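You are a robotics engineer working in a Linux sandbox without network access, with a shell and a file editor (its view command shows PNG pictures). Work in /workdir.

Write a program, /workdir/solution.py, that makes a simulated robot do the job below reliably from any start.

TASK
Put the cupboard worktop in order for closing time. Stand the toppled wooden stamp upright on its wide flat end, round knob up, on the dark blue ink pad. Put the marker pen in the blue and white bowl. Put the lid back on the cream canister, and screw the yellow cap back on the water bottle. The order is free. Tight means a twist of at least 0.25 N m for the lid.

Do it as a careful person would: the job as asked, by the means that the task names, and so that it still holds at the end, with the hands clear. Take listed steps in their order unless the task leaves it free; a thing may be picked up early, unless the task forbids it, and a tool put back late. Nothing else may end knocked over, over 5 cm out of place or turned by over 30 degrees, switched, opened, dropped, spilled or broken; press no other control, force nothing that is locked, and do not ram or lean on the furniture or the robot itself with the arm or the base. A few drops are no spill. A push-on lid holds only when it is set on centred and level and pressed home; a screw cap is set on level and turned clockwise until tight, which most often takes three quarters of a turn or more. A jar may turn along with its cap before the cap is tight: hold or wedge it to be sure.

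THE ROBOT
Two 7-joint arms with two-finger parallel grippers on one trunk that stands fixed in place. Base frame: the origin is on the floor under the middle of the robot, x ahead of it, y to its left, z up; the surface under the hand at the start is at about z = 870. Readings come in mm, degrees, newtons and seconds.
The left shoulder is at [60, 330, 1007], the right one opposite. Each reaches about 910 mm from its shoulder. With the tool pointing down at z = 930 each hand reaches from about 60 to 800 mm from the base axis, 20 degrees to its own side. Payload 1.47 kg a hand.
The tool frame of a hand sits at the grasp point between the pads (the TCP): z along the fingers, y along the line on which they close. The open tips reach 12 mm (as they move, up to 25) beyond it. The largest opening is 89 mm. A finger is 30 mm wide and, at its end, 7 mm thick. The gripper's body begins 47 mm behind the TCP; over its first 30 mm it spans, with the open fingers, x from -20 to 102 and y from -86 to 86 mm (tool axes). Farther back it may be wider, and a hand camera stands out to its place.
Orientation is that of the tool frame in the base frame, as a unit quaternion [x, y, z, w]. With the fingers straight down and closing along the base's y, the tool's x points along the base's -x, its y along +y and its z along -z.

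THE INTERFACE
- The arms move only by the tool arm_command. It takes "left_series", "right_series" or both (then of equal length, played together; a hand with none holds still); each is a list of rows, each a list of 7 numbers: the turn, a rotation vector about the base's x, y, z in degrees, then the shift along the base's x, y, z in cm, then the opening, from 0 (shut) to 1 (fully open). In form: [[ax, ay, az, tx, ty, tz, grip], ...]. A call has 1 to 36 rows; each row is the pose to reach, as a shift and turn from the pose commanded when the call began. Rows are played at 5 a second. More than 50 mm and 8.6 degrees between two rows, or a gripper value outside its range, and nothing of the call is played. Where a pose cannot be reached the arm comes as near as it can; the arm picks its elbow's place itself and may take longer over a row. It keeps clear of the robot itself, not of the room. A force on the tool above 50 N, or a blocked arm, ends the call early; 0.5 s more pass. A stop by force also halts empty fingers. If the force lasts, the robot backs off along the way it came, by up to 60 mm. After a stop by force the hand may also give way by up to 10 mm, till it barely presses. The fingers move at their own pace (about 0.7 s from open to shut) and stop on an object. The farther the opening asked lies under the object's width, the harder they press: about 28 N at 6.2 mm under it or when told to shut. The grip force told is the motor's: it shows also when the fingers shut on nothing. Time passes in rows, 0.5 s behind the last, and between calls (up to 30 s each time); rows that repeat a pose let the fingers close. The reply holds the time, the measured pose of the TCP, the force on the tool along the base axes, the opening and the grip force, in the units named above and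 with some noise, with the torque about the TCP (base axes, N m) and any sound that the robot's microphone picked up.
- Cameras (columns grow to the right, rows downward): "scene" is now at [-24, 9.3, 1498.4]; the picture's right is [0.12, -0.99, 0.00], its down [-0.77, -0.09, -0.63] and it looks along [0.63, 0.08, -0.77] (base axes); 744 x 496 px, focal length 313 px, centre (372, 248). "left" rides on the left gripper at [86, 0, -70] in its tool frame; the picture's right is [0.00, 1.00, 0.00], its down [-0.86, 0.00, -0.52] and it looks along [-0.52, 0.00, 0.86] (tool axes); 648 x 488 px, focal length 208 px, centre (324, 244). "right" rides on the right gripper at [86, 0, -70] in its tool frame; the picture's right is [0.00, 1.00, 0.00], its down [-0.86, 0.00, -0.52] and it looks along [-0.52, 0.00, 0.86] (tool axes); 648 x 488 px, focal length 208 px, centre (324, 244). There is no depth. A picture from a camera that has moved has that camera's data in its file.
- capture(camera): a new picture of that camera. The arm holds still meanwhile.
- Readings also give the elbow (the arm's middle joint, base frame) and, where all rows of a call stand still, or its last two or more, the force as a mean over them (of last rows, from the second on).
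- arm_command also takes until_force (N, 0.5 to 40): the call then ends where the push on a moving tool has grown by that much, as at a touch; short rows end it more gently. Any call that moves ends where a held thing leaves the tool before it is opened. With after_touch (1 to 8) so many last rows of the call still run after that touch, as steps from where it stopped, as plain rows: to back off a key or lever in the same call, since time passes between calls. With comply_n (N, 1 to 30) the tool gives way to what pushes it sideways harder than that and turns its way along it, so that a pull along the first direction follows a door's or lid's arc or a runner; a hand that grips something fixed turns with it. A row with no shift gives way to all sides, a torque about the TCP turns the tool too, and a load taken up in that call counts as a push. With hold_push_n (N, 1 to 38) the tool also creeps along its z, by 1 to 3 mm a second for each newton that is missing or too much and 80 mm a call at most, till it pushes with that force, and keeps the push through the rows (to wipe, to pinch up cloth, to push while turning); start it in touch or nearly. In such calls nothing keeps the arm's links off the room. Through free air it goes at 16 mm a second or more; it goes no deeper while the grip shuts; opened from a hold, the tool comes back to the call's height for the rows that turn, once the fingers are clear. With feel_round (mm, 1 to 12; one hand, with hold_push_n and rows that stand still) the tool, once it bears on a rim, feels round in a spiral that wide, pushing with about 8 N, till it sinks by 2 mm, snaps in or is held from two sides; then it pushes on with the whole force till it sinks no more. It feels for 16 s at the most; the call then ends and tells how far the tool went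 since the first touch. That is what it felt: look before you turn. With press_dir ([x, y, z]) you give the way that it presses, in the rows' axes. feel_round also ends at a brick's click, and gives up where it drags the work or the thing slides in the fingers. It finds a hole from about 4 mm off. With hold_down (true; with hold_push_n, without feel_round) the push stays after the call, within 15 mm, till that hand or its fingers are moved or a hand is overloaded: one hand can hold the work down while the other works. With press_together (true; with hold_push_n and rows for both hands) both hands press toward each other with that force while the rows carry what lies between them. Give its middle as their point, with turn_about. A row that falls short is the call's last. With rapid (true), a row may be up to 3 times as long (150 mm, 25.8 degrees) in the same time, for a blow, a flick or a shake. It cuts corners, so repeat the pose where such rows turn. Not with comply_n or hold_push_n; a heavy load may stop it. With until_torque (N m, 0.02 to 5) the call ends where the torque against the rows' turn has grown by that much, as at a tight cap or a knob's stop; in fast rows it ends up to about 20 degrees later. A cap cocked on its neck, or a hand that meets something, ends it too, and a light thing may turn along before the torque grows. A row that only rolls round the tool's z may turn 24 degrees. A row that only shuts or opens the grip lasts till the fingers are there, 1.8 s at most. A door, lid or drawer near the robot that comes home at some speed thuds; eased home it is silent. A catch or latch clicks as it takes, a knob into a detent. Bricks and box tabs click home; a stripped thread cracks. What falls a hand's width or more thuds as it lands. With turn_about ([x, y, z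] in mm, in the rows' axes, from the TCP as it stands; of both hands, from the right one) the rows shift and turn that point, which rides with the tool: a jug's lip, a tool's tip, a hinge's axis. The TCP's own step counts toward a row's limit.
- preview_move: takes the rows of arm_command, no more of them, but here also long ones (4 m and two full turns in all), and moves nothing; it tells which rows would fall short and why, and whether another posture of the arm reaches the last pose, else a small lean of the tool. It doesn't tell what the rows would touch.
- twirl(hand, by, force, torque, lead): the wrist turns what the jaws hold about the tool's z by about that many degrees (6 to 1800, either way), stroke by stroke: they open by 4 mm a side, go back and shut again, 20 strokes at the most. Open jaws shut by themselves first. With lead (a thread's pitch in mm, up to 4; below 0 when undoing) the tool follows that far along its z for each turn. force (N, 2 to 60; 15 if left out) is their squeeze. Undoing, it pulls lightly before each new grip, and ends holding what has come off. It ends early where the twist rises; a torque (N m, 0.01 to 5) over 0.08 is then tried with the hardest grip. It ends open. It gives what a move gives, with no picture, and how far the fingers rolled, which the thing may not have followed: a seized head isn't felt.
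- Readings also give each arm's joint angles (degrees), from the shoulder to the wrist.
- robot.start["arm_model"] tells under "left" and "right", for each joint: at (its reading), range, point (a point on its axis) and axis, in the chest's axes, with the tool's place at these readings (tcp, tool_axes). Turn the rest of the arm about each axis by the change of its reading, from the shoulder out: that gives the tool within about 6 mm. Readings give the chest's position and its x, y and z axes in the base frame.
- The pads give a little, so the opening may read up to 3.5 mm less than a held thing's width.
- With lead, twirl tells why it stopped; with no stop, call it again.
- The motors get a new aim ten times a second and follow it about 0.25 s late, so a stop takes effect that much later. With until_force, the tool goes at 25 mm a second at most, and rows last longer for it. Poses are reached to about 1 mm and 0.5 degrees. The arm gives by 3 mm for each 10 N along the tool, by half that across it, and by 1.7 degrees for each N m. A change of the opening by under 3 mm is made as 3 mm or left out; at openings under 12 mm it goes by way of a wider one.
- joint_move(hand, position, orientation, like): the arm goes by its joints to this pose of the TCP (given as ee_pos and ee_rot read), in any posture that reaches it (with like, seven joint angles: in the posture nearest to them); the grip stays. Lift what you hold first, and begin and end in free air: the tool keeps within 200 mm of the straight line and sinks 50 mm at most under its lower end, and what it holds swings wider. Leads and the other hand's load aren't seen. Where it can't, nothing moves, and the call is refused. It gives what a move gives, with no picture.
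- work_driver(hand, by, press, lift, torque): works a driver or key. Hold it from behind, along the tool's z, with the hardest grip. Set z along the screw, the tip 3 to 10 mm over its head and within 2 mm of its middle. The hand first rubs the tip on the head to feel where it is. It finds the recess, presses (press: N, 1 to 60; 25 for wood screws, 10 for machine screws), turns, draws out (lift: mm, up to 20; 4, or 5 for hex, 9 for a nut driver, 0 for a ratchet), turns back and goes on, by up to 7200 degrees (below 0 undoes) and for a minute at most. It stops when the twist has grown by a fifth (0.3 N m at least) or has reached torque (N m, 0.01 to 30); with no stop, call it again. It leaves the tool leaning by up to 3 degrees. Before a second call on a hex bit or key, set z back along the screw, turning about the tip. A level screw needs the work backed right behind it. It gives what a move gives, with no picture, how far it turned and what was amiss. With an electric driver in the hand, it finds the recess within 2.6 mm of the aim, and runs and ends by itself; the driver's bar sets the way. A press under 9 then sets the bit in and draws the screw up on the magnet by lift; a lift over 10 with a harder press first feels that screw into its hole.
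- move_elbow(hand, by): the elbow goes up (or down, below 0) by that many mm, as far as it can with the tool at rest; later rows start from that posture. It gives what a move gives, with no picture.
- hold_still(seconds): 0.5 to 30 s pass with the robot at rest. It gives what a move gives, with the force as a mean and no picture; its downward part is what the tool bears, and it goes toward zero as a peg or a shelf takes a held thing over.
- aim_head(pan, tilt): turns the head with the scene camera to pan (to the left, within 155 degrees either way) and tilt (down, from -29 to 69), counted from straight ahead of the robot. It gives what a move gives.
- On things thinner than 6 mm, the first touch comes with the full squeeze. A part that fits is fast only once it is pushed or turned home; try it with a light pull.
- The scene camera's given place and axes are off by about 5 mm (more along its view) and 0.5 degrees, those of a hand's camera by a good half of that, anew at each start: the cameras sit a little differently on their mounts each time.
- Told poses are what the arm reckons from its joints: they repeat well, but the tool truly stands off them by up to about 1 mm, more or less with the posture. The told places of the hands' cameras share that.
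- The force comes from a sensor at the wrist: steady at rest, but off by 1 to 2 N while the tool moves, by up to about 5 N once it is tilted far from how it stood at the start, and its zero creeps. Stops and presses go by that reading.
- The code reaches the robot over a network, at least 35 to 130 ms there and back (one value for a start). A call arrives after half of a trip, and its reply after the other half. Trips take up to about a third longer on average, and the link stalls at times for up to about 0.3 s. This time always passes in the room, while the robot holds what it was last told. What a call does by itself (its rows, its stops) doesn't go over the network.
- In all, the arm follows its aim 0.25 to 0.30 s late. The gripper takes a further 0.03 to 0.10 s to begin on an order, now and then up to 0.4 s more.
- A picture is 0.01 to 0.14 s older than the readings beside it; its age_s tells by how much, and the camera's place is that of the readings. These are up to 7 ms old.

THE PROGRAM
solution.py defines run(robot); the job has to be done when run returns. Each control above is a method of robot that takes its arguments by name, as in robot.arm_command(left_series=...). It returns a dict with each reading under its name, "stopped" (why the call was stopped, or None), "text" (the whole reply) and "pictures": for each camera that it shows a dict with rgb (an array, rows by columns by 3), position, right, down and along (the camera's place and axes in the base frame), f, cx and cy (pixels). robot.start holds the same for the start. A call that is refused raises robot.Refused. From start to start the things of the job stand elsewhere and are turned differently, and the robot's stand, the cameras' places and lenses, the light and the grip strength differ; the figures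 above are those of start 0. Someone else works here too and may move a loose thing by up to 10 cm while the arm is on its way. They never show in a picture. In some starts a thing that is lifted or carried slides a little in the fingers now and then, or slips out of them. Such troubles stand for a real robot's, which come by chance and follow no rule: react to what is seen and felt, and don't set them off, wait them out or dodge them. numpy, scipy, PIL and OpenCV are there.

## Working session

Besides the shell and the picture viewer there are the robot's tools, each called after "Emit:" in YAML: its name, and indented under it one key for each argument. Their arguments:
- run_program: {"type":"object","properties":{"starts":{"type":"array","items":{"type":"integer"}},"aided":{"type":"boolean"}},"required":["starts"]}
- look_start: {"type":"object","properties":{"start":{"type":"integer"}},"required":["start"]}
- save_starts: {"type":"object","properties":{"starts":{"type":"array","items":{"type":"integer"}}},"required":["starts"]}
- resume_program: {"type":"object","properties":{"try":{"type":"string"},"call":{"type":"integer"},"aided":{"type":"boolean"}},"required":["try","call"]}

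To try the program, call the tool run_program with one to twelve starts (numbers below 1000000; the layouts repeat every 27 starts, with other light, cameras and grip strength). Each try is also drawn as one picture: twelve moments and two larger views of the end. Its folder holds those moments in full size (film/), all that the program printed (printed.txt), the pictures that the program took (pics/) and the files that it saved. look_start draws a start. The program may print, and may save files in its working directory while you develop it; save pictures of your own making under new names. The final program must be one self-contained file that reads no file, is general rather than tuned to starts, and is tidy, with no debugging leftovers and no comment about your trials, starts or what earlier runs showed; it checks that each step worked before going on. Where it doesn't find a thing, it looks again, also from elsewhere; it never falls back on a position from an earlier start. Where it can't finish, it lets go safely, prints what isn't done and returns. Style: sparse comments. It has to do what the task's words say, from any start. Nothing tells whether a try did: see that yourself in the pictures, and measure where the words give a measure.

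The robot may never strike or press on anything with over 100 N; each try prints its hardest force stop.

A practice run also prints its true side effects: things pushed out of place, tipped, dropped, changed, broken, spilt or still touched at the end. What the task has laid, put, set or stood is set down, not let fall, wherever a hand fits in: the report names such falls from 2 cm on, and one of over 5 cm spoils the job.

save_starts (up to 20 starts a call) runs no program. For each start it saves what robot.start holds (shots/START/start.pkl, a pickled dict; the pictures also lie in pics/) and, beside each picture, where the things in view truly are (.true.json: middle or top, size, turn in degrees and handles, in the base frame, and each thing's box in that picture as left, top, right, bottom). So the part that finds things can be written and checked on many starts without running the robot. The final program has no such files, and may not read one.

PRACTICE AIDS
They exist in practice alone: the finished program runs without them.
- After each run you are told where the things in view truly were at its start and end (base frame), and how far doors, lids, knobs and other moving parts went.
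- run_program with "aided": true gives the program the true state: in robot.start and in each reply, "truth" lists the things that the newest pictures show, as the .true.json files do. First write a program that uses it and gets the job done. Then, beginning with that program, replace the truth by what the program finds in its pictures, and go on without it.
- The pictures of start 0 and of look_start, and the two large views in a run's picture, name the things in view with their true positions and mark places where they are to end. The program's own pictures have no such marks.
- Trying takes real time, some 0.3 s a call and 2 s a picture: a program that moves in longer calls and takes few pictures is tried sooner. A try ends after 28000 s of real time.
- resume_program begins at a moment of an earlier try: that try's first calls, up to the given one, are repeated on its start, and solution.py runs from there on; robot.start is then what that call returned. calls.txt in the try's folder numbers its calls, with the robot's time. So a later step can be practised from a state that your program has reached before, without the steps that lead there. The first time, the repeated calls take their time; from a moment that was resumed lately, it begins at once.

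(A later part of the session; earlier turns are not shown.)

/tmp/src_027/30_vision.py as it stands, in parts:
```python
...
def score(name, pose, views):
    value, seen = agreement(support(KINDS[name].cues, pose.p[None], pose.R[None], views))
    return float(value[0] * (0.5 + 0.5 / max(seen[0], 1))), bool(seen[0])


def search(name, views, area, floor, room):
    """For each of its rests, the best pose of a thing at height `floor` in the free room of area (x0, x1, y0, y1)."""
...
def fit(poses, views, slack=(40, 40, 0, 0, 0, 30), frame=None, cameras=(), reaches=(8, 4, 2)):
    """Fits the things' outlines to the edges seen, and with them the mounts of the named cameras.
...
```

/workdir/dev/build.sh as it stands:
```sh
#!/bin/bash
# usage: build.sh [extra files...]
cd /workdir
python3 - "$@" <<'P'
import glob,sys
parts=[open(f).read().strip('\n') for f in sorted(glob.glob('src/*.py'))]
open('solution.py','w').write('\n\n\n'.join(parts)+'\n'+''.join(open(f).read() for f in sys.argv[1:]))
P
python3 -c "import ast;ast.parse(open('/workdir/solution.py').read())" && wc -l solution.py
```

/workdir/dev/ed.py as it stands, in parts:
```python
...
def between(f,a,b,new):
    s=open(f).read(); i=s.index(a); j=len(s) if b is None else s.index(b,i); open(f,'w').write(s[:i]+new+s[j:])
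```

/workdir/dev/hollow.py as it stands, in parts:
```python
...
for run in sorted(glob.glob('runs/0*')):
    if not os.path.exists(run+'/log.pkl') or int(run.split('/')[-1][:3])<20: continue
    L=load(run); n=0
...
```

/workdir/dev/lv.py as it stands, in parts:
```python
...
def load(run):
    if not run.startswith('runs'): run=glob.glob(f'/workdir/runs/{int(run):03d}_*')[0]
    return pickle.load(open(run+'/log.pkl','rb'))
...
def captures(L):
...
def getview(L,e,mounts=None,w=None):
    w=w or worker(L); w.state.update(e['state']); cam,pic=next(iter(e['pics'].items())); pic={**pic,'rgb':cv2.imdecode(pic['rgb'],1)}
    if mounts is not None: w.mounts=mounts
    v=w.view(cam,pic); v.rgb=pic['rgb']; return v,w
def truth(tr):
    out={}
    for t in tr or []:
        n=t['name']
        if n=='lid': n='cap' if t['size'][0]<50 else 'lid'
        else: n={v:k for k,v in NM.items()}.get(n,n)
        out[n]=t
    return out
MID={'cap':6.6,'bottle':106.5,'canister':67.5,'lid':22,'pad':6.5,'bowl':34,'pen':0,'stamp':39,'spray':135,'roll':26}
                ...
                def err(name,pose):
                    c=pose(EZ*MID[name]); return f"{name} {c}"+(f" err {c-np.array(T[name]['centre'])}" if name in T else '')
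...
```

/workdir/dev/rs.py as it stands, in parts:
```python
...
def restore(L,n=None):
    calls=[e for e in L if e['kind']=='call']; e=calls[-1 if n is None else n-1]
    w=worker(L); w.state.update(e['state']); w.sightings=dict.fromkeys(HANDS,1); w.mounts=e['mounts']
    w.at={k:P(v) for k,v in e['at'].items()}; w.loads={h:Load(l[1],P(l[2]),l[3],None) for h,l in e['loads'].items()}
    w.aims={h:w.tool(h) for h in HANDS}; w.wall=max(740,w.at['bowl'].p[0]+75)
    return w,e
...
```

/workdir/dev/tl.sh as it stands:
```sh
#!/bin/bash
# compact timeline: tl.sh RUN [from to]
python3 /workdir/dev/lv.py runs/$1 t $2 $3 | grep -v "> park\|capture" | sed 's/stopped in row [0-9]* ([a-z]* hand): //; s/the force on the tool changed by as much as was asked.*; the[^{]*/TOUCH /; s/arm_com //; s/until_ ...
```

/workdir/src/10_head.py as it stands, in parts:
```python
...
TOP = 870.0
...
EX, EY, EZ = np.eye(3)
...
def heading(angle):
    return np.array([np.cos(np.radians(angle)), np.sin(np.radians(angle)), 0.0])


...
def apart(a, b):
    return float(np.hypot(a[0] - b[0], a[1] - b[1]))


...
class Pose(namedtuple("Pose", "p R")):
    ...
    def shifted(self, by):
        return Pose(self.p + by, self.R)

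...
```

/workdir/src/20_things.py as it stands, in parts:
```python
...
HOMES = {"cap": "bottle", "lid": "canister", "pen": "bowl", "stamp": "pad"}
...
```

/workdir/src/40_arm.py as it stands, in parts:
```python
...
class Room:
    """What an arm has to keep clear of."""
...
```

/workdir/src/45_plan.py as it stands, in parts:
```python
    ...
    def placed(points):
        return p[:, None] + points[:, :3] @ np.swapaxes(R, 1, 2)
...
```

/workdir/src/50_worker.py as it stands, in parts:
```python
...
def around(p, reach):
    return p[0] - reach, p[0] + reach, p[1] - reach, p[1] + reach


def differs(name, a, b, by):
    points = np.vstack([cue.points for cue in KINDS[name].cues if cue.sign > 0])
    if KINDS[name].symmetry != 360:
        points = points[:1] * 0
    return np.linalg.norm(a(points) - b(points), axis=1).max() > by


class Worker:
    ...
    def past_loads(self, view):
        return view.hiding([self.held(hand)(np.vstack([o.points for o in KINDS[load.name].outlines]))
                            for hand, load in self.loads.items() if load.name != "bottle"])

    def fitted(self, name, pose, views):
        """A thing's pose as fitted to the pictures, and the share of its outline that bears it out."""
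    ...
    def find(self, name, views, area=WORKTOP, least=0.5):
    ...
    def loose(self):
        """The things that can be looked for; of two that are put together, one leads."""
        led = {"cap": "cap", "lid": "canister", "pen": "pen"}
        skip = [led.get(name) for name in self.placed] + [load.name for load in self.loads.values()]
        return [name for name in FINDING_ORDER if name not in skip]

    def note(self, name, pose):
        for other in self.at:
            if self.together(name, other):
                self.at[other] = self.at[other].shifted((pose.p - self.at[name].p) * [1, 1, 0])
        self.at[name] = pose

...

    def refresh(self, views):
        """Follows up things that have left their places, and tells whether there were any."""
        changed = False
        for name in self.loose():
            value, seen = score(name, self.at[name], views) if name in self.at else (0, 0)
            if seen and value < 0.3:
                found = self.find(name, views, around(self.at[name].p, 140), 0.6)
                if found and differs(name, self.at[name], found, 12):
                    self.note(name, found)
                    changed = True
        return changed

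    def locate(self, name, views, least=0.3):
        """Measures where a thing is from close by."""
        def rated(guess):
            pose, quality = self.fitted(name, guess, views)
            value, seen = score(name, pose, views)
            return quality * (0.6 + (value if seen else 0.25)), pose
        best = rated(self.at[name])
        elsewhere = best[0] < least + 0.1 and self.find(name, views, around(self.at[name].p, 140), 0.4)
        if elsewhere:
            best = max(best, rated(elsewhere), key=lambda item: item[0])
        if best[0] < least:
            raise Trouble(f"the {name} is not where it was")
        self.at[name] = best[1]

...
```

View /workdir/runs/032_start42/film.png

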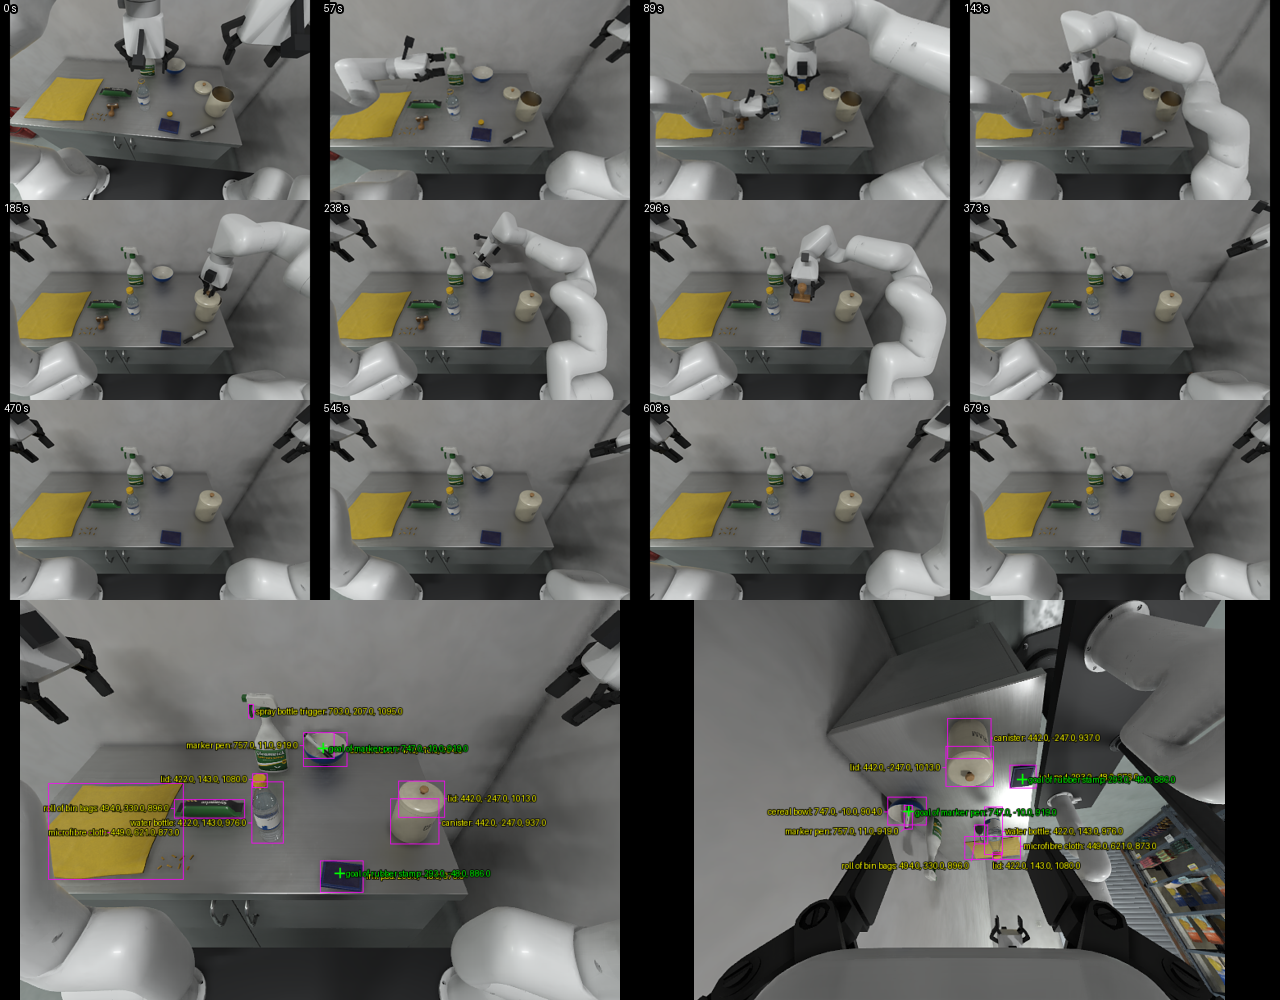

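```bash
cd /workdir && dev/build.sh >/dev/null && cat > /tmp/a.py <<'E'
import sys; sys.path.insert(0,'/workdir/dev')
from rs import *
L=load('runs/032_start42')
for n,e,nxt in captures(L):
    if n>141 or n<18: continue
    w,_=restore(L,n); v,w=getview(L,e,None,w); v=w.past_loads(v)
    t=truth(e['reply'].get('truth')).get('pad')
    if t is None: continue
    p,q=fit({'pad':w.at['pad']},[v])
    print(n,v.camera,t['centre'],w.at['pad'].p,'score %.2f %s'%score('pad',w.at['pad'],[v]),'fit',p['pad'].p,'%.2f'%q['pad'])
    if n==140:
        f=search('pad',[v],around(w.at['pad'].p,140),TOP,Room({}))
        print(f, [ (score('pad',x,[v]),w.fitted('pad',x,[v])) for x in f])
E
python3 /tmp/a.py; python3 dev/lv.py runs/032_start42 p 137 138 140 123
```

```text
21 left [312.0, -1.0, 876.0] [314.7  -0.2 870. ] score 1.00 True fit [312.2  -0.7 870. ] 0.98
22 scene [312.0, -1.0, 876.0] [314.7  -0.2 870. ] score 1.00 True fit [314.6  -0.9 870. ] 0.98
24 left [312.0, -1.0, 876.0] [314.7  -0.2 870. ] score 0.00 False fit [311.3  -1.4 870. ] 0.96
27 left [312.0, -1.0, 876.0] [314.7  -0.2 870. ] score 0.00 False fit [311.7  -1.7 870. ] 0.94
31 right [312.0, -1.0, 876.0] [314.7  -0.2 870. ] score 0.96 True fit [314.8  -0.3 870. ] 0.94
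32 scene [312.0, -1.0, 876.0] [314.7  -0.2 870. ] score 1.00 True fit [314.5  -0.8 870. ] 0.98
34 right [312.0, -1.0, 876.0] [314.7  -0.2 870. ] score 0.00 False fit [311.   3. 870.] 0.63
39 right [293.0, -48.0, 876.0] [314.7  -0.2 870. ] score 0.00 False fit [301.6   1.7 870. ] 0.09
42 right [293.0, -48.0, 876.0] [314.7  -0.2 870. ] score 0.45 True fit [314.7  -0.2 870. ] 0.00
43 scene [293.0, -48.0, 876.0] [314.7  -0.2 870. ] score 0.42 True fit [302.6   1.5 870. ] 0.29
44 right [293.0, -48.0, 876.0] [314.7  -0.2 870. ] score 0.45 True fit [314.7  -0.2 870. ] 0.00
47 right [293.0, -48.0, 876.0] [314.7  -0.2 870. ] score 0.45 True fit [314.7  -0.2 870. ] 0.00
50 right [293.0, -48.0, 876.0] [314.7  -0.2 870. ] score 0.45 True fit [314.7  -0.2 870. ] 0.00
60 scene [293.0, -48.0, 876.0] [314.7  -0.2 870. ] score 0.42 True fit [302.6   1.5 870. ] 0.29
61 left [293.0, -48.0, 876.0] [314.7  -0.2 870. ] score 0.45 True fit [303.2   1.8 870. ] 0.29
62 right [293.0, -48.0, 876.0] [314.7  -0.2 870. ] score 0.24 True fit [314.7  -0.2 870. ] 0.00
64 right [293.0, -48.0, 876.0] [314.7  -0.2 870. ] score 0.42 True fit [306.2   5.2 870. ] 0.37
65 scene [293.0, -48.0, 876.0] [314.7  -0.2 870. ] score 0.42 True fit [302.8   1.6 870. ] 0.29
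67 right [293.0, -48.0, 876.0] [314.7  -0.2 870. ] score 0.34 True fit [300.    1.3 870. ] 0.17
72 right [293.0, -48.0, 876.0] [314.7  -0.2 870. ] score 0.00 False fit [314.7  -0.2 870. ] 0.00
75 right [293.0, -48.0, 876.0] [314.7  -0.2 870. ] score 0.00 False fit [314.7  -0.2 870. ] 0.00
76 scene [293.0, -48.0, 876.0] [314.7  -0.2 870. ] score 0.42 True fit [302.8   1.5 870. ] 0.29
77 right [293.0, -48.0, 876.0] [314.7  -0.2 870. ] score 0.00 False fit [314.7  -0.2 870. ] 0.00
82 right [293.0, -48.0, 876.0] [314.7  -0.2 870. ] score 0.00 False fit [304.3   1.7 870. ] 0.35
91 scene [293.0, -48.0, 876.0] [314.7  -0.2 870. ] score 0.42 True fit [302.7   1.5 870. ] 0.29
92 left [293.0, -48.0, 876.0] [314.7  -0.2 870. ] score 0.45 True fit [304.    1.7 870. ] 0.29
93 right [293.0, -48.0, 876.0] [314.7  -0.2 870. ] score 0.24 True fit [307.9  -6.7 870. ] 0.03
95 right [293.0, -48.0, 876.0] [314.7  -0.2 870. ] score 0.39 True fit [302.4   1.4 870. ] 0.30
96 scene [293.0, -48.0, 876.0] [314.7  -0.2 870. ] score 0.42 True fit [302.7   1.5 870. ] 0.29
98 right [293.0, -48.0, 876.0] [314.7  -0.2 870. ] score 0.00 False fit [314.7  -0.2 870. ] 0.00
103 right [293.0, -48.0, 876.0] [314.7  -0.2 870. ] score 0.00 False fit [314.7  -0.2 870. ] 0.00
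106 right [293.0, -48.0, 876.0] [314.7  -0.2 870. ] score 0.53 True fit [314.7  -0.2 870. ] 0.00
107 scene [293.0, -48.0, 876.0] [314.7  -0.2 870. ] score 0.42 True fit [302.8   1.5 870. ] 0.29
109 right [293.0, -48.0, 876.0] [314.7  -0.2 870. ] score 0.00 False fit [314.7  -0.2 870. ] 0.00
112 right [293.0, -48.0, 876.0] [314.7  -0.2 870. ] score 0.00 False fit [314.7  -0.2 870. ] 0.00
115 right [293.0, -48.0, 876.0] [314.7  -0.2 870. ] score 0.00 False fit [314.7  -0.2 870. ] 0.00
118 right [293.0, -48.0, 876.0] [314.7  -0.2 870. ] score 0.53 True fit [314.7  -0.2 870. ] 0.00
121 scene [293.0, -48.0, 876.0] [314.7  -0.2 870. ] score 0.42 True fit [302.6   1.5 870. ] 0.29
122 left [293.0, -48.0, 876.0] [314.7  -0.2 870. ] score 0.44 True fit [303.8   1.5 870. ] 0.29
123 right [293.0, -48.0, 876.0] [314.7  -0.2 870. ] score 0.24 True fit [308.1  -6.8 870. ] 0.07
126 right [293.0, -48.0, 876.0] [314.7  -0.2 870. ] score 0.45 True fit [314.8   0.7 870. ] 0.02
127 scene [293.0, -48.0, 876.0] [314.7  -0.2 870. ] score 0.42 True fit [302.7   1.5 870. ] 0.29
129 right [293.0, -48.0, 876.0] [314.7  -0.2 870. ] score 0.00 False fit [314.7  -0.2 870. ] 0.00
134 right [293.0, -48.0, 876.0] [314.7  -0.2 870. ] score 0.00 False fit [314.7  -0.2 870. ] 0.00
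137 right [293.0, -48.0, 876.0] [314.7  -0.2 870. ] score 0.34 True fit [314.7  -0.2 870. ] 0.00
138 scene [293.0, -48.0, 876.0] [314.7  -0.2 870. ] score 0.42 True fit [302.7   1.6 870. ] 0.29
140 right [293.0, -48.0, 876.0] [314.7  -0.2 870. ] score 0.00 False fit [314.7  -0.2 870. ] 0.00
[Pose(p=array([257.7, -84.2, 870. ]), R=array([[ 0.3, -0.9,  0. ],
       [ 0.9,  0.3,  0. ],
       [ 0. ,  0. ,  1. ]]))] [((0.40756433148749066, True), (Pose(p=array([257.7, -84.2, 870. ]), R=array([[ 0.3, -0.9,  0. ],
       [ 0.9,  0.3,  0. ],
       [ 0. ,  0. ,  1. ]])), np.float64(0.0)))]
```

View /tmp/m.png

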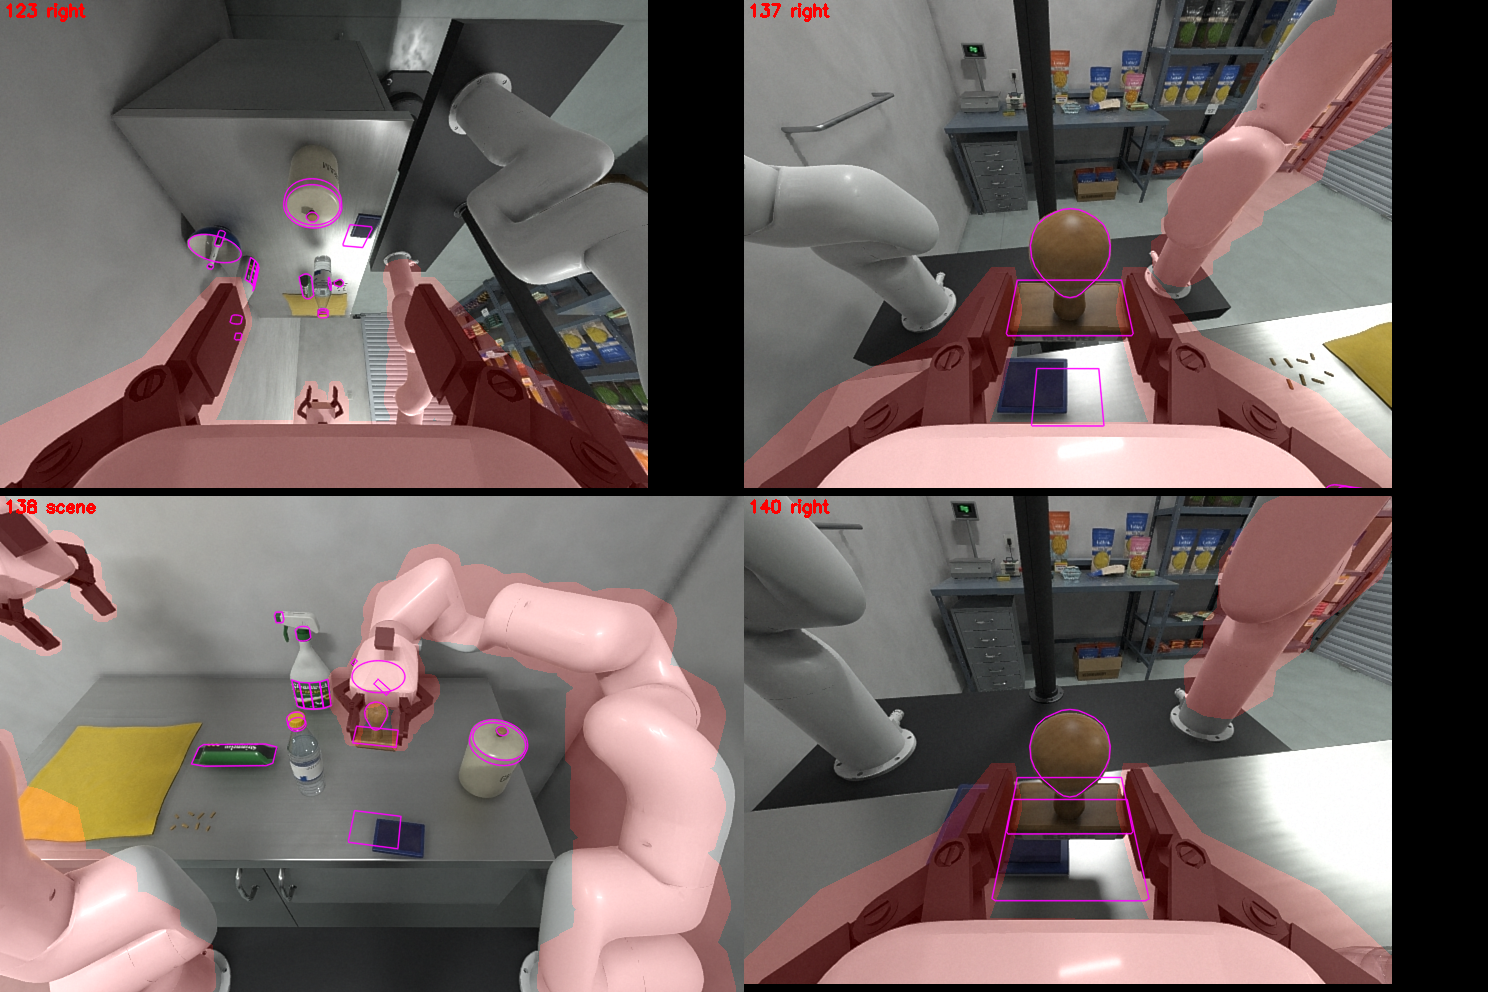

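```bash
cd /workdir && cat > dev/rf.py <<'E'
"""refresh statistics: score at believed pose, what find gives, and the same for artificial shifts"""
import sys,os; sys.path.insert(0,'/workdir/dev')
from rs import *
rng=np.random.default_rng(int(sys.argv[1])); rows=[]
runs=[r for r in sorted(glob.glob('runs/03[2-9]*')+glob.glob('runs/026*')+glob.glob('runs/025*')) if os.path.exists(r+'/log.pkl')][int(sys.argv[1])::2]
for run in runs:
    L=load(run); n=0; caps=[]; T={}
    for i,e in enumerate(L):
        if e['kind']=='call':
            n+=1
            for k in list(T):
                if k in [l[1] for l in e['loads'].values()]: del T[k]
            T.update(truth(e['reply'].get('truth')))
            caps=caps+[e] if e['pics'] else []
        if e['kind']=='in' and e['fn']=='refresh' and caps:
            w,_=restore(L,n); V=[w.past_loads(getview(L,c,None,w)[0]) for c in caps[-3:]]
            for k in HOMES:
                if k in w.at and k!='stamp' and apart(w.at[k].p,w.at[HOMES[k]].p)<40 and w.at[k].p[2]>TOP+30: w.placed.add(k)
            for name in w.loose():
                if name not in w.at or name not in T: continue
                true=np.array(T[name]['centre']); err=lambda p: apart(p(EZ*MID[name]),true)
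                for fake in (0,1):
                    if fake and (rng.random()>0.25 or err(w.at[name])>15): continue
                    pose=w.at[name].shifted(heading(rng.uniform(0,360))*rng.uniform(25,100)*fake)
                    val,seen=score(name,pose,V); fv=fe=fq=fd=np.nan
                    if seen and val<0.75:
                        f=w.find(name,V,around(pose.p,140),0.45)
                        if f: fv=score(name,f,V)[0]; fe=err(f); fq=fit({name:f},V)[1][name]; fd=differs(name,pose,f,12)
                    rows.append((run[5:],n,name,fake,len(V),seen,val,err(pose),fv,fe,fq,fd))
pickle.dump(rows,open(f'/tmp/rf{sys.argv[1]}.pkl','wb'))
E
export OMP_NUM_THREADS=1 OPENBLAS_NUM_THREADS=1; time (python3 dev/rf.py 0 & python3 dev/rf.py 1; wait)
```

```text
real	1m53.368s
user	3m36.328s
sys	0m1.292s
```

```bash
cd /workdir && dev/tl.sh 032_start44 | grep -B14 -A12 TROUBLE | head -60; echo; dev/tl.sh 032_start50 | grep -B14 -A3 TROUBLE | head -30; echo; dev/tl.sh 032_start43 | grep -B10 -A3 TROUBLE | head -30
```

```text
      located bottle [410.5  49.7 976.5] err [-0.5  0.7  0.5]
 26 t  61.4 r [400.8 51.0 1108.4] F[0.0 0.2 -0.3] op88.7   
 27 t  65.3 r [410.8 49.8 1037.0] F[-0.3 -0.2 -0.1] op88.7 uf=4  
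   > confirm right bottle 6
      located bottle [411.   49.5 976.5] err [-0.   0.5  0.5]
   > close_on right bottle 60.0
 29 t  69.1 r [410.9 49.8 982.3] F[0.3 -0.3 0.0] op88.7 uf=4  
 30 t  71.1 r [410.9 49.8 982.6] F[-0.1 -0.4 2.6] op59.8   
   > take cap
   > approach left cap
 31 t  76.1 l [275.8 -8.7 1270.3] F[-0.2 0.2 0.1] op54.1   
 34 t  77.6 l [289.5 -30.7 1213.5] F[-0.1 -0.1 0.0] op54.1   
 35 t  78.4 l [289.3 -30.6 1213.9] F[-0.1 0.1 -0.1] op54.1   
 36 t  79.2 l [289.3 -30.7 1213.9] F[-0.1 0.0 0.0] op54.1   
      TROUBLE approach the left hand fell short of its goal
      TROUBLE take the left hand fell short of its goal
      TROUBLE cap_bottle the left hand fell short of its goal
   > recover
 37 t  80.6 l [278.4 -13.5 1270.2] F[0.0 0.1 -0.2] op54.1   
 38 t  84.8 l [420.4 421.4 1270.3] F[0.0 -0.1 -0.2] op88.7   
 39 t  86.5 r [410.7 49.5 982.3] F[-0.1 -0.3 -0.4] op88.7   
 40 t  89.6 r [400.5 50.1 1112.5] F[0.5 0.0 -0.6] op88.7   
 41 t  91.1 r [401.3 50.4 1215.3] F[0.3 0.1 -0.2] op88.7   
 42 t  94.1 joint_m r [420.6 -420.4 1269.7] F[0.1 0.0 0.0] op88.7   
 43 t  94.9 r [420.5 -419.9 1270.0] F[-0.1 -0.2 0.1] op88.7   
   > take_stock
 47 t  97.7 l [416.9 133.6 1269.4] F[-0.1 0.2 -0.2] op88.7   
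 48 t  99.0 l [434.9 124.9 1224.7] F[0.0 0.0 -0.1] op88.7   
 50 t 100.4 l [417.4 134.8 1270.1] F[-0.1 0.1 -0.2] op88.7   

 87 t 184.1 r [416.2 -134.4 1269.9] F[-0.3 -0.1 0.3] op0.0   
 88 t 186.4 r [420.2 -419.7 1269.5] F[-0.2 -0.2 0.4] op88.9   
   > put_pen_away
   > take pen
   > approach right pen
 92 t 198.1 [cpu 10] r [345.9 -210.7 1269.3] F[0.2 -0.1 0.3] op36.0   
 95 t 201.7 r [346.3 -210.9 965.0] F[0.0 -0.2 0.2] op36.0   
      located pen [ 344.7 -189.4  879. ] err [-0.3 -0.4  0. ]
   > close_on right pen 17
 97 t 202.8 r [347.2 -210.9 964.9] F[-0.1 -0.3 0.3] op36.0   
 98 t 207.1 r [347.1 -211.1 896.9] F[-0.2 -0.1 0.1] op36.0 uf=4  
 99 t 208.5 r [347.1 -211.1 896.9] F[-0.2 -0.1 0.1] op0.0   
100 t 209.8 r [347.1 -211.1 896.9] F[-0.2 0.1 0.0] op36.0   
101 t 212.0 r [346.7 -211.2 964.8] F[0.0 0.0 -0.2] op36.0   
      TROUBLE close_on the fingers did not get round the pen
      TROUBLE take the fingers did not get round the pen
      TROUBLE put_pen_away the fingers did not get round the pen
   > recover
102 t 214.4 r [346.6 -211.3 1269.3] F[-0.2 -0.1 -0.1] op36.0   
103 t 216.3 r [420.5 -420.3 1269.1] F[0.0 0.1 0.2] op88.9   

123 t 245.7 l [360.8 277.7 974.9] F[-0.6 -0.3 -0.2] op76.8   
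      located stamp [359.8 277.7 886. ] err [-0.2  0.7  0. ]
   > close_on left stamp 62
125 t 246.8 l [359.6 277.9 975.1] F[-0.4 -0.5 -0.3] op76.8   
126 t 251.0 l [375.4 281.1 909.2] F[0.0 -0.3 0.0] op76.8 uf=4  
127 t 252.7 l [375.8 280.9 909.5] F[-0.3 -0.4 2.2] op61.9   
128 t 254.3 l [375.5 280.7 944.8] F[-0.2 -0.3 -0.8] op61.9   
      load [-13.9  -0.2  29.3] [-81.9  82.6 -59.9] stamp [357.6 276.6 922.3] err [-2.4 -0.4  1.3] lean 86.1 89
   > approach left pad
130 t 257.9 l [368.5 236.8 945.2] F[-0.4 -0.2 -0.1] op0.0  the held thing left the tool; the commanded pose is now the 
      TROUBLE approach the stamp slipped out of the fingers
      TROUBLE stand_stamp the stamp slipped out of the fingers
   > recover
131 t 260.1 l [368.0 236.7 1215.5] F[-0.1 -0.3 0.1] op0.0   
132 t 264.6 joint_m l [420.1 420.1 1270.1] F[-0.1 -0.1 -0.5] op0.0   
```

```bash
cd /workdir && cat > /tmp/a.py <<'E'
import pickle,numpy as np,collections
R=pickle.load(open('/tmp/rf0.pkl','rb'))+pickle.load(open('/tmp/rf1.pkl','rb')); print(len(R))
def rule(r,low,margin,least=0.6):
    _,_,name,fake,nv,seen,val,err,fv,fe,fq,fd=r
    return bool(seen and val<low and fv>max(least,val+margin) and fd==True)
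for low,margin,least in ((0.3,0,0.6),(0.5,0.2,0.6),(0.6,0.2,0.6),(0.7,0.2,0.6),(0.75,0.15,0.6),(0.75,0.25,0.6),(0.7,0.2,0.5)):
    ok=[r for r in R if r[7]<15]; bad=[r for r in R if r[7]>25 and r[5]]
    false=[r for r in R if rule(r,low,margin,least) and r[9]>15 and r[9]>r[7]-5]
    miss=collections.Counter(r[2] for r in bad if not rule(r,low,margin,least)); tot=collections.Counter(r[2] for r in bad)
    print(low,margin,least,'searches %.2f'%np.mean([r[5] and r[6]<low for r in ok]),'false',[(r[0],r[1],r[2],r[3],round(r[6],2),round(r[8],2),round(r[9]),round(r[10],2)) for r in false][:8],len(false),'\n    miss',{k:f'{miss[k]}/{tot[k]}' for k in tot})
for name in set(r[2] for r in R):
    v=np.array([r[6] for r in R if r[2]==name and r[7]<15 and r[5]]); b=np.array([r[6] for r in R if r[2]==name and r[7]>25 and r[5]])
    if len(b): print(name,len(v),np.percentile(v,[2,10,50]).round(2),'shifted',np.percentile(b,[50,90,100]).round(2))
E
python3 /tmp/a.py; python3 - <<'E'
import sys; sys.path.insert(0,'/workdir/dev')
import os; os.chdir('/workdir')
from rs import *
L=load('runs/032_start44'); c=[e for e in L if e['kind']=='call']
print(c[33]['args']); print(c[33]['reply']['text'][-700:]); print(c[33]['state'])
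L=load('runs/032_start50'); c=[e for e in L if e['kind']=='call']
for k in range(93,103): print(k+1,truth(c[k]['reply'].get('truth')).get('pen',{}).get('centre'))
E
```

```text
3518
0.3 0 0.6 searches 0.00 false [] 0 
    miss {'canister': '22/37', 'pad': '60/97', 'spray': '2/89', 'stamp': '9/84', 'lid': '3/58', 'roll': '21/96', 'cap': '0/15', 'pen': '7/48', 'bowl': '18/79', 'bottle': '16/69'}
0.5 0.2 0.6 searches 0.01 false [('032_start43', 161, 'pad', 0, 0.37, 0.78, 56, np.float64(0.42))] 1 
    miss {'canister': '4/37', 'pad': '8/97', 'spray': '0/89', 'stamp': '4/84', 'lid': '0/58', 'roll': '14/96', 'cap': '0/15', 'pen': '7/48', 'bowl': '9/79', 'bottle': '15/69'}
0.6 0.2 0.6 searches 0.07 false [('032_start43', 161, 'pad', 0, 0.37, 0.78, 56, np.float64(0.42))] 1 
    miss {'canister': '1/37', 'pad': '4/97', 'spray': '0/89', 'stamp': '4/84', 'lid': '0/58', 'roll': '12/96', 'cap': '0/15', 'pen': '7/48', 'bowl': '9/79', 'bottle': '15/69'}
0.7 0.2 0.6 searches 0.19 false [('032_start43', 161, 'pad', 0, 0.37, 0.78, 56, np.float64(0.42))] 1 
    miss {'canister': '1/37', 'pad': '4/97', 'spray': '0/89', 'stamp': '4/84', 'lid': '0/58', 'roll': '12/96', 'cap': '0/15', 'pen': '7/48', 'bowl': '9/79', 'bottle': '15/69'}
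0.75 0.15 0.6 searches 0.25 false [('032_start43', 161, 'pad', 0, 0.37, 0.78, 56, np.float64(0.42)), ('032_start49', 75, 'bottle', 0, 0.54, 0.71, 23, np.float64(0.5)), ('032_start49', 108, 'bottle', 0, 0.55, 0.72, 23, np.float64(0.5)), ('026_start10', 63, 'bottle', 0, 0.52, 0.72, 24, np.float64(0.3)), ('026_start10', 74, 'bottle', 0, 0.52, 0.7, 25, np.float64(0.41)), ('026_start10', 105, 'bottle', 0, 0.51, 0.68, 25, np.float64(0.54))] 6 
    miss {'canister': '1/37', 'pad': '4/97', 'spray': '0/89', 'stamp': '4/84', 'lid': '0/58', 'roll': '10/96', 'cap': '0/15', 'pen': '7/48', 'bowl': '9/79', 'bottle': '15/69'}
0.75 0.25 0.6 searches 0.25 false [('032_start43', 161, 'pad', 0, 0.37, 0.78, 56, np.float64(0.42))] 1 
    miss {'canister': '1/37', 'pad': '5/97', 'spray': '0/89', 'stamp': '4/84', 'lid': '0/58', 'roll': '13/96', 'cap': '0/15', 'pen': '7/48', 'bowl': '9/79', 'bottle': '15/69'}
0.7 0.2 0.5 searches 0.19 false [('032_start43', 161, 'pad', 0, 0.37, 0.78, 56, np.float64(0.42)), ('032_start46', 22, 'pad', 1, 0.22, 0.5, 48, np.float64(0.21))] 2 
    miss {'canister': '1/37', 'pad': '2/97', 'spray': '0/89', 'stamp': '3/84', 'lid': '0/58', 'roll': '6/96', 'cap': '0/15', 'pen': '2/48', 'bowl': '6/79', 'bottle': '0/69'}
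bowl 305 [0.43 0.62 0.82] shifted [0.08 0.31 0.42]
bottle 276 [0.5  0.56 0.66] shifted [0.02 0.19 0.42]
stamp 313 [0.68 0.79 0.9 ] shifted [0.   0.23 0.47]
pad 325 [0.6  0.68 0.9 ] shifted [0.34 0.45 0.59]
spray 304 [0.58 0.71 0.9 ] shifted [0.   0.17 0.45]
cap 69 [0.98 0.99 1.  ] shifted [0.   0.08 0.13]
canister 155 [0.72 0.76 0.93] shifted [0.33 0.49 0.57]
lid 288 [0.66 0.91 0.99] shifted [0.   0.04 0.37]
roll 336 [0.53 0.6  0.73] shifted [0.   0.36 0.7 ]
pen 217 [0.44 0.58 0.83] shifted [0.   0.04 0.12]
{'left_series': ([-5.3305322951375496e-15, 2.3402272465191235e-15, 3.279434670028217e-15, 7.522558606611023, -11.807248282733045, -30.840604790241457, 0.6074240719910011], 16)}
3.9, -3.3, 31.8, 78.8, 1.7, 104.1, 26.3]
left_elbow: [74.1, 293.8, 1302.1]
left hand out of reach, approached as far as the arm can: row 3 (row 3: the arm would meet the other arm; short by 6.0 mm and 0.0 degrees)
right_ee_pos: [410.9, 49.8, 982.6]
right_ee_rot: [0.706, -0.044, 0.706, 0.044]
right_force: [0.0, -0.3, 2.6]
right_wrist_torque: [-0.04, -0.1, 0.1]
right_opening: 59.8
right_finger_force: 28.1
right_joint angles: [44.7, 15.7, 31.8, 131.4, -100.8, 92.4, 144.1]
right_elbow: [128.0, -224.1, 1277.2]
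left joints allow a turn about the tool's z of: [70.0, -150.0]
chest position: [0.1, 0.0, 1007.0]
chest axes: [[1.0, 0.0, 0.0], [0.0, 1.0, 0.0], [0.0, 0.0, 1.0]]
head pan, tilt: [0.1, 48.1]
{'left_ee_pos': [289.5, -30.7, 1213.5], 'left_ee_rot': [0.967, -0.256, 0.0, -0.001], 'left_force': [-0.1, -0.1, 0.0], 'left_wrist_torque': [0.01, -0.02, 0.0], 'left_opening': 54.1, 'left_finger_force': 0.1, 'left_joint angles': [23.9, -3.3, 31.8, 78.8, 1.7, 104.1, 26.3], 'left_elbow': [74.1, 293.8, 1302.1], 'right_ee_pos': [410.9, 49.8, 982.6], 'right_ee_rot': [0.706, -0.044, 0.706, 0.044], 'right_force': [0.0, -0.3, 2.6], 'right_wrist_torque': [-0.04, -0.1, 0.1], 'right_opening': 59.8, 'right_finger_force': 28.1, 'right_joint angles': [44.7, 15.7, 31.8, 131.4, -100.8, 92.4, 144.1], 'right_elbow': [128.0, -224.1, 1277.2], "left joints allow a turn about the tool's z of": [70.0, -150.0], 'left_mean force': [-0.2, 0.18, -0.31], 'right_mean force': [0.05, -0.49, 1.45], "right joints allow a turn about the tool's z of": [30.0, -320.0], 'left hand out of reach, approached as far as the arm can': 'row 3 (row 3: the arm would meet the other arm; short by 6.0 mm and 0.0 degrees)'}
94 [345.0, -189.0, 879.0]
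95 [345.0, -189.0, 879.0]
96 [345.0, -189.0, 879.0]
97 [345.0, -189.0, 879.0]
98 [327.0, -96.0, 879.0]
99 [327.0, -96.0, 879.0]
100 [327.0, -96.0, 879.0]
101 [327.0, -96.0, 879.0]
102 [327.0, -96.0, 879.0]
103 [327.0, -96.0, 879.0]
```

```bash
cd /workdir && dev/tl.sh 032_start43 150 170; python3 dev/lv.py runs/032_start43 p 160 161
```

```text
151 t 305.3 r [315.3 116.8 955.1] F[0.1 -0.1 0.1] op47.5   
      located stamp [359.  164.5 892.9] err [-1.   0.5  1.9]
   > close_on right stamp 31
153 t 306.5 r [312.1 111.7 954.8] F[0.4 0.0 0.1] op47.5   
154 t 310.7 r [343.2 145.6 904.3] F[0.2 -0.2 0.3] op47.5 uf=4  
155 t 312.1 r [343.1 145.6 904.3] F[0.2 -0.3 0.6] op31.2   
156 t 313.7 r [343.2 144.9 939.4] F[0.3 0.0 -0.3] op31.2   
      load [45.9  2.5 41.8] [-79.6 -93.2  53.6] stamp [359.1 164.1 927.7] err [-0.9  0.1  1.7] lean 107.1 106
   > approach right pad
158 t 315.3 r [342.5 145.3 982.2] F[0.3 -0.1 -0.6] op31.2   
159 t 320.3 r [357.4 194.3 982.1] F[0.2 -0.1 -0.3] op30.8   
      load [44.7  3.3 43.5] [-80.9 -95.1  53. ] stamp [373.7 204.6 962.2] err [-0.3 -1.4  0.2] lean 2.3 5
      located pad [372.1 203.4 876.5] err [ 0.1 -0.6  0.5]
163 t 321.6 r [356.5 193.3 982.6] F[0.3 0.0 -0.5] op30.8   
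164 t 323.8 r [356.5 193.6 952.6] F[0.1 -0.1 -0.1] op30.8 uf=5  
165 t 325.9 r [356.9 194.0 944.2] F[0.3 0.0 0.6] op30.8 uf=4 TOUCH 
166 t 327.1 r [356.9 194.0 944.2] F[0.2 -0.3 0.2] op48.3   
167 t 329.6 r [310.2 166.9 971.6] F[0.4 -0.3 0.3] op48.3   
168 t 331.7 r [309.6 166.3 1215.3] F[0.4 -0.1 -0.1] op48.3   
169 t 336.6 joint_m r [420.3 -419.9 1270.1] F[0.4 -0.2 0.1] op48.3   
170 t 337.8 r [419.5 -420.0 1270.2] F[0.5 -0.1 0.1] op88.5   
   > take_stock
```

View /tmp/m.png

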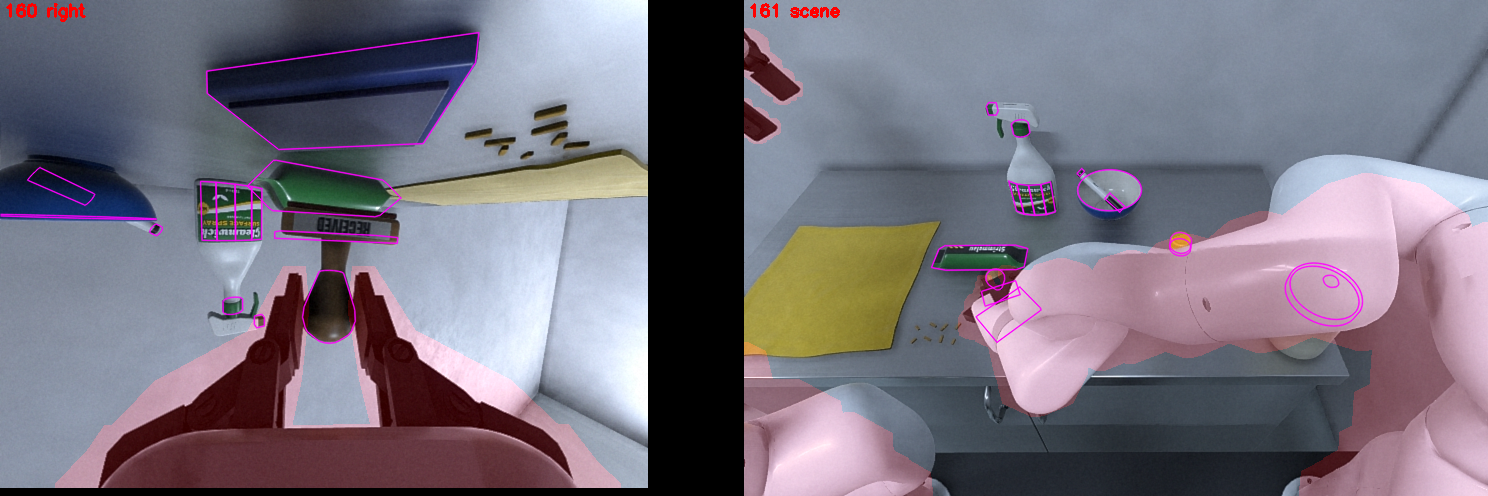

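```bash
cd /workdir && cat > /tmp/e.py <<'E'
import sys; sys.path.insert(0,'/workdir/dev'); from ed import *
between(W,'    def refresh(self','    def locate(self','''    def refresh(self, views):
        """Follows up things that have left their places, and tells whether there were any."""
        changed = False
        for name in [name for name in self.loose() if name in self.at]:
            pose = self.at[name]
            value, seen = score(name, pose, views)
            if seen and value < 0.6 and fit({name: pose}, views, (2, 2, 0, 0, 0, 2), reaches=(3,))[1][name] < 0.65:
                found = self.find(name, views, around(pose.p, 140), max(0.55, value + 0.22))
                if found and differs(name, pose, found, 12):
                    self.note(name, found)
                    changed = True
        return changed

''')
sub('/workdir/dev/rf.py',"fv,fe,fq,fd))","fv,fe,fq,fd,fit({name:pose},V,(2,2,0,0,0,2),reaches=(3,))[1][name] if val<0.75 else 1))")
E
python3 /tmp/e.py; dev/build.sh; export OMP_NUM_THREADS=1 OPENBLAS_NUM_THREADS=1; (python3 dev/rf.py 0 & python3 dev/rf.py 1; wait); cat > /tmp/a.py <<'E'
import pickle,numpy as np,collections
R=pickle.load(open('/tmp/rf0.pkl','rb'))+pickle.load(open('/tmp/rf1.pkl','rb')); print(len(R))
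def rule(r,low,margin,least,ql):
    _,_,name,fake,nv,seen,val,err,fv,fe,fq,fd,q=r
    return bool(seen and val<low and q<ql and fv>max(least,val+margin) and fd==True)
for P in ((0.6,0.22,0.6,2),(0.6,0.22,0.55,0.65),(0.6,0.22,0.5,0.65),(0.6,0.22,0.55,0.5),(0.6,0.22,0.6,0.65)):
    ok=[r for r in R if r[7]<15]; bad=[r for r in R if r[7]>25 and r[5]]
    false=[r for r in R if rule(r,*P) and r[9]>15]
    miss=collections.Counter(r[2] for r in bad if not rule(r,*P)); tot=collections.Counter(r[2] for r in bad)
    print(P,'false',[(r[0],r[1],r[2],r[3],round(r[6],2),round(r[8],2),round(r[7]),round(r[9]),round(float(r[10]),2),round(float(r[12]),2)) for r in false][:8],len(false),'\n    miss',{k:f'{miss[k]}/{tot[k]}' for k in tot})
E
python3 /tmp/a.py
```

```text
1816 solution.py
3518
(0.6, 0.22, 0.6, 2) false [('026_start15', 61, 'bottle', 1, 0.03, 0.61, 33, 18, 0.33, 0.0), ('026_start17', 106, 'bottle', 1, 0.0, 0.62, 90, 16, 0.47, 0.0), ('026_start22', 123, 'bottle', 1, 0.1, 0.64, 39, 18, 0.32, 0.21), ('026_start25', 33, 'spray', 1, 0.0, 0.61, 63, 50, 0.13, 0.01), ('026_start25', 178, 'bottle', 1, 0.0, 0.7, 73, 31, 0.53, 0.0), ('026_start9', 106, 'bottle', 1, 0.0, 0.68, 67, 24, 0.5, 0.0), ('032_start43', 161, 'pad', 0, 0.37, 0.78, 1, 56, 0.42, 0.59), ('032_start49', 75, 'bottle', 1, 0.42, 0.71, 34, 23, 0.5, 0.07)] 15 
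    miss {'canister': '1/37', 'pad': '4/97', 'spray': '0/89', 'stamp': '4/84', 'lid': '0/58', 'roll': '13/96', 'cap': '0/15', 'pen': '7/48', 'bowl': '9/79', 'bottle': '15/69'}
(0.6, 0.22, 0.55, 0.65) false [('026_start15', 61, 'bottle', 1, 0.03, 0.61, 33, 18, 0.33, 0.0), ('026_start17', 106, 'bottle', 1, 0.0, 0.62, 90, 16, 0.47, 0.0), ('026_start22', 123, 'bottle', 1, 0.1, 0.64, 39, 18, 0.32, 0.21), ('026_start25', 33, 'spray', 1, 0.0, 0.61, 63, 50, 0.13, 0.01), ('026_start25', 178, 'bottle', 1, 0.0, 0.7, 73, 31, 0.53, 0.0), ('026_start9', 106, 'bottle', 1, 0.0, 0.68, 67, 24, 0.5, 0.0), ('032_start43', 161, 'pad', 0, 0.37, 0.78, 1, 56, 0.42, 0.59), ('032_start49', 75, 'bottle', 1, 0.42, 0.71, 34, 23, 0.5, 0.07)] 15 
    miss {'canister': '1/37', 'pad': '4/97', 'spray': '0/89', 'stamp': '3/84', 'lid': '0/58', 'roll': '9/96', 'cap': '0/15', 'pen': '3/48', 'bowl': '8/79', 'bottle': '6/69'}
(0.6, 0.22, 0.5, 0.65) false [('026_start15', 61, 'bottle', 1, 0.03, 0.61, 33, 18, 0.33, 0.0), ('026_start17', 74, 'pad', 1, 0.18, 0.53, 62, 25, 0.25, 0.0), ('026_start17', 106, 'bottle', 1, 0.0, 0.62, 90, 16, 0.47, 0.0), ('026_start22', 94, 'bottle', 1, 0.09, 0.51, 37, 18, 0.26, 0.17), ('026_start22', 123, 'bottle', 1, 0.1, 0.64, 39, 18, 0.32, 0.21), ('026_start25', 33, 'spray', 1, 0.0, 0.61, 63, 50, 0.13, 0.01), ('026_start25', 178, 'bottle', 1, 0.0, 0.7, 73, 31, 0.53, 0.0), ('026_start9', 106, 'bottle', 1, 0.0, 0.68, 67, 24, 0.5, 0.0)] 19 
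    miss {'canister': '1/37', 'pad': '2/97', 'spray': '0/89', 'stamp': '3/84', 'lid': '0/58', 'roll': '7/96', 'cap': '0/15', 'pen': '2/48', 'bowl': '6/79', 'bottle': '0/69'}
(0.6, 0.22, 0.55, 0.5) false [('026_start15', 61, 'bottle', 1, 0.03, 0.61, 33, 18, 0.33, 0.0), ('026_start17', 106, 'bottle', 1, 0.0, 0.62, 90, 16, 0.47, 0.0), ('026_start22', 123, 'bottle', 1, 0.1, 0.64, 39, 18, 0.32, 0.21), ('026_start25', 33, 'spray', 1, 0.0, 0.61, 63, 50, 0.13, 0.01), ('026_start25', 178, 'bottle', 1, 0.0, 0.7, 73, 31, 0.53, 0.0), ('026_start9', 106, 'bottle', 1, 0.0, 0.68, 67, 24, 0.5, 0.0), ('032_start49', 75, 'bottle', 1, 0.42, 0.71, 34, 23, 0.5, 0.07), ('032_start49', 108, 'bottle', 1, 0.03, 0.72, 32, 23, 0.5, 0.0)] 14 
    miss {'canister': '1/37', 'pad': '4/97', 'spray': '0/89', 'stamp': '3/84', 'lid': '0/58', 'roll': '9/96', 'cap': '0/15', 'pen': '3/48', 'bowl': '8/79', 'bottle': '6/69'}
(0.6, 0.22, 0.6, 0.65) false [('026_start15', 61, 'bottle', 1, 0.03, 0.61, 33, 18, 0.33, 0.0), ('026_start17', 106, 'bottle', 1, 0.0, 0.62, 90, 16, 0.47, 0.0), ('026_start22', 123, 'bottle', 1, 0.1, 0.64, 39, 18, 0.32, 0.21), ('026_start25', 33, 'spray', 1, 0.0, 0.61, 63, 50, 0.13, 0.01), ('026_start25', 178, 'bottle', 1, 0.0, 0.7, 73, 31, 0.53, 0.0), ('026_start9', 106, 'bottle', 1, 0.0, 0.68, 67, 24, 0.5, 0.0), ('032_start43', 161, 'pad', 0, 0.37, 0.78, 1, 56, 0.42, 0.59), ('032_start49', 75, 'bottle', 1, 0.42, 0.71, 34, 23, 0.5, 0.07)] 15 
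    miss {'canister': '1/37', 'pad': '4/97', 'spray': '0/89', 'stamp': '4/84', 'lid': '0/58', 'roll': '13/96', 'cap': '0/15', 'pen': '7/48', 'bowl': '9/79', 'bottle': '15/69'}
```

```bash
cd /workdir && sed -i 's/reaches=(3,))\[1\]\[name\] < 0.65:/reaches=(3,))[1][name] < 0.5:/' src/50_worker.py && grep -n "reaches=(3,)" src/50_worker.py && dev/build.sh dev/log.py && python3 dev/cc.py 32; cat dev/summ.py | head -40
```

```text
267:            if seen and value < 0.6 and fit({name: pose}, views, (2, 2, 0, 0, 0, 2), reaches=(3,))[1][name] < 0.5:
1860 solution.py
mean nan
import json,pickle,sys,glob
import numpy as np
def things(s):
    out={}
    for c in ['scene','left','right']:
        for t in json.load(open(f'shots/{s}/pics/000_{c}.true.json'))['things']:
            n=t['name']
            if n=='lid': n='cap' if t['size'][0]<50 else 'lid'
            if n in out and out[n]['centre']!=t['centre']: n=n+str(t['centre'])
            out.setdefault(n,t)
    return out
if __name__=='__main__':
  key=['rubber stamp','ink pad','water bottle','cap','canister','lid','marker pen','cereal bowl']
  for s in range(28):
    T=things(s)
    st=pickle.load(open(f'shots/{s}/start.pkl','rb'))
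    print(s,' '.join(f"{k.split()[-1][:4]}({T[k]['centre'][0]:.0f},{T[k]['centre'][1]:.0f}"+(f",{T[k]['yaw']:.0f}" if k in('rubber stamp','marker pen') else '')+')' if k in T else k+'??' for k in key), 'z',T['canister']['foot_top_z'][0])
  from collections import defaultdict
  S=defaultdict(set)
  for s in range(40):
    for k,t in things(s).items():
        if 'size' in t and 'crumb' not in k: S[k.split('[')[0]].add(tuple(t['size']))
  for k in S: print(k,sorted(S[k]))/workdir/dev/cc.py:25: RuntimeWarning: Mean of empty slice.
  r=np.array(rows); print('mean',r.mean(0).round(2).tolist())
numpy/_core/_methods.py:144: RuntimeWarning: invalid value encountered in scalar divide
  ret = ret.dtype.type(ret / rcount)
Traceback (most recent call last):
  File "/workdir/dev/cc.py", line 26, in <module>
    for wgt in (0,0.25,0.5,0.75,1): e=r[:,:2]-(1-wgt)*r[:,2:4]; print(wgt,np.sqrt((e**2).mean(0)).round(2).tolist(),e.mean(0).round(2).tolist())
                                      ~^^^^^^
IndexError: too many indices for array: array is 1-dimensional, but 2 were indexed
```

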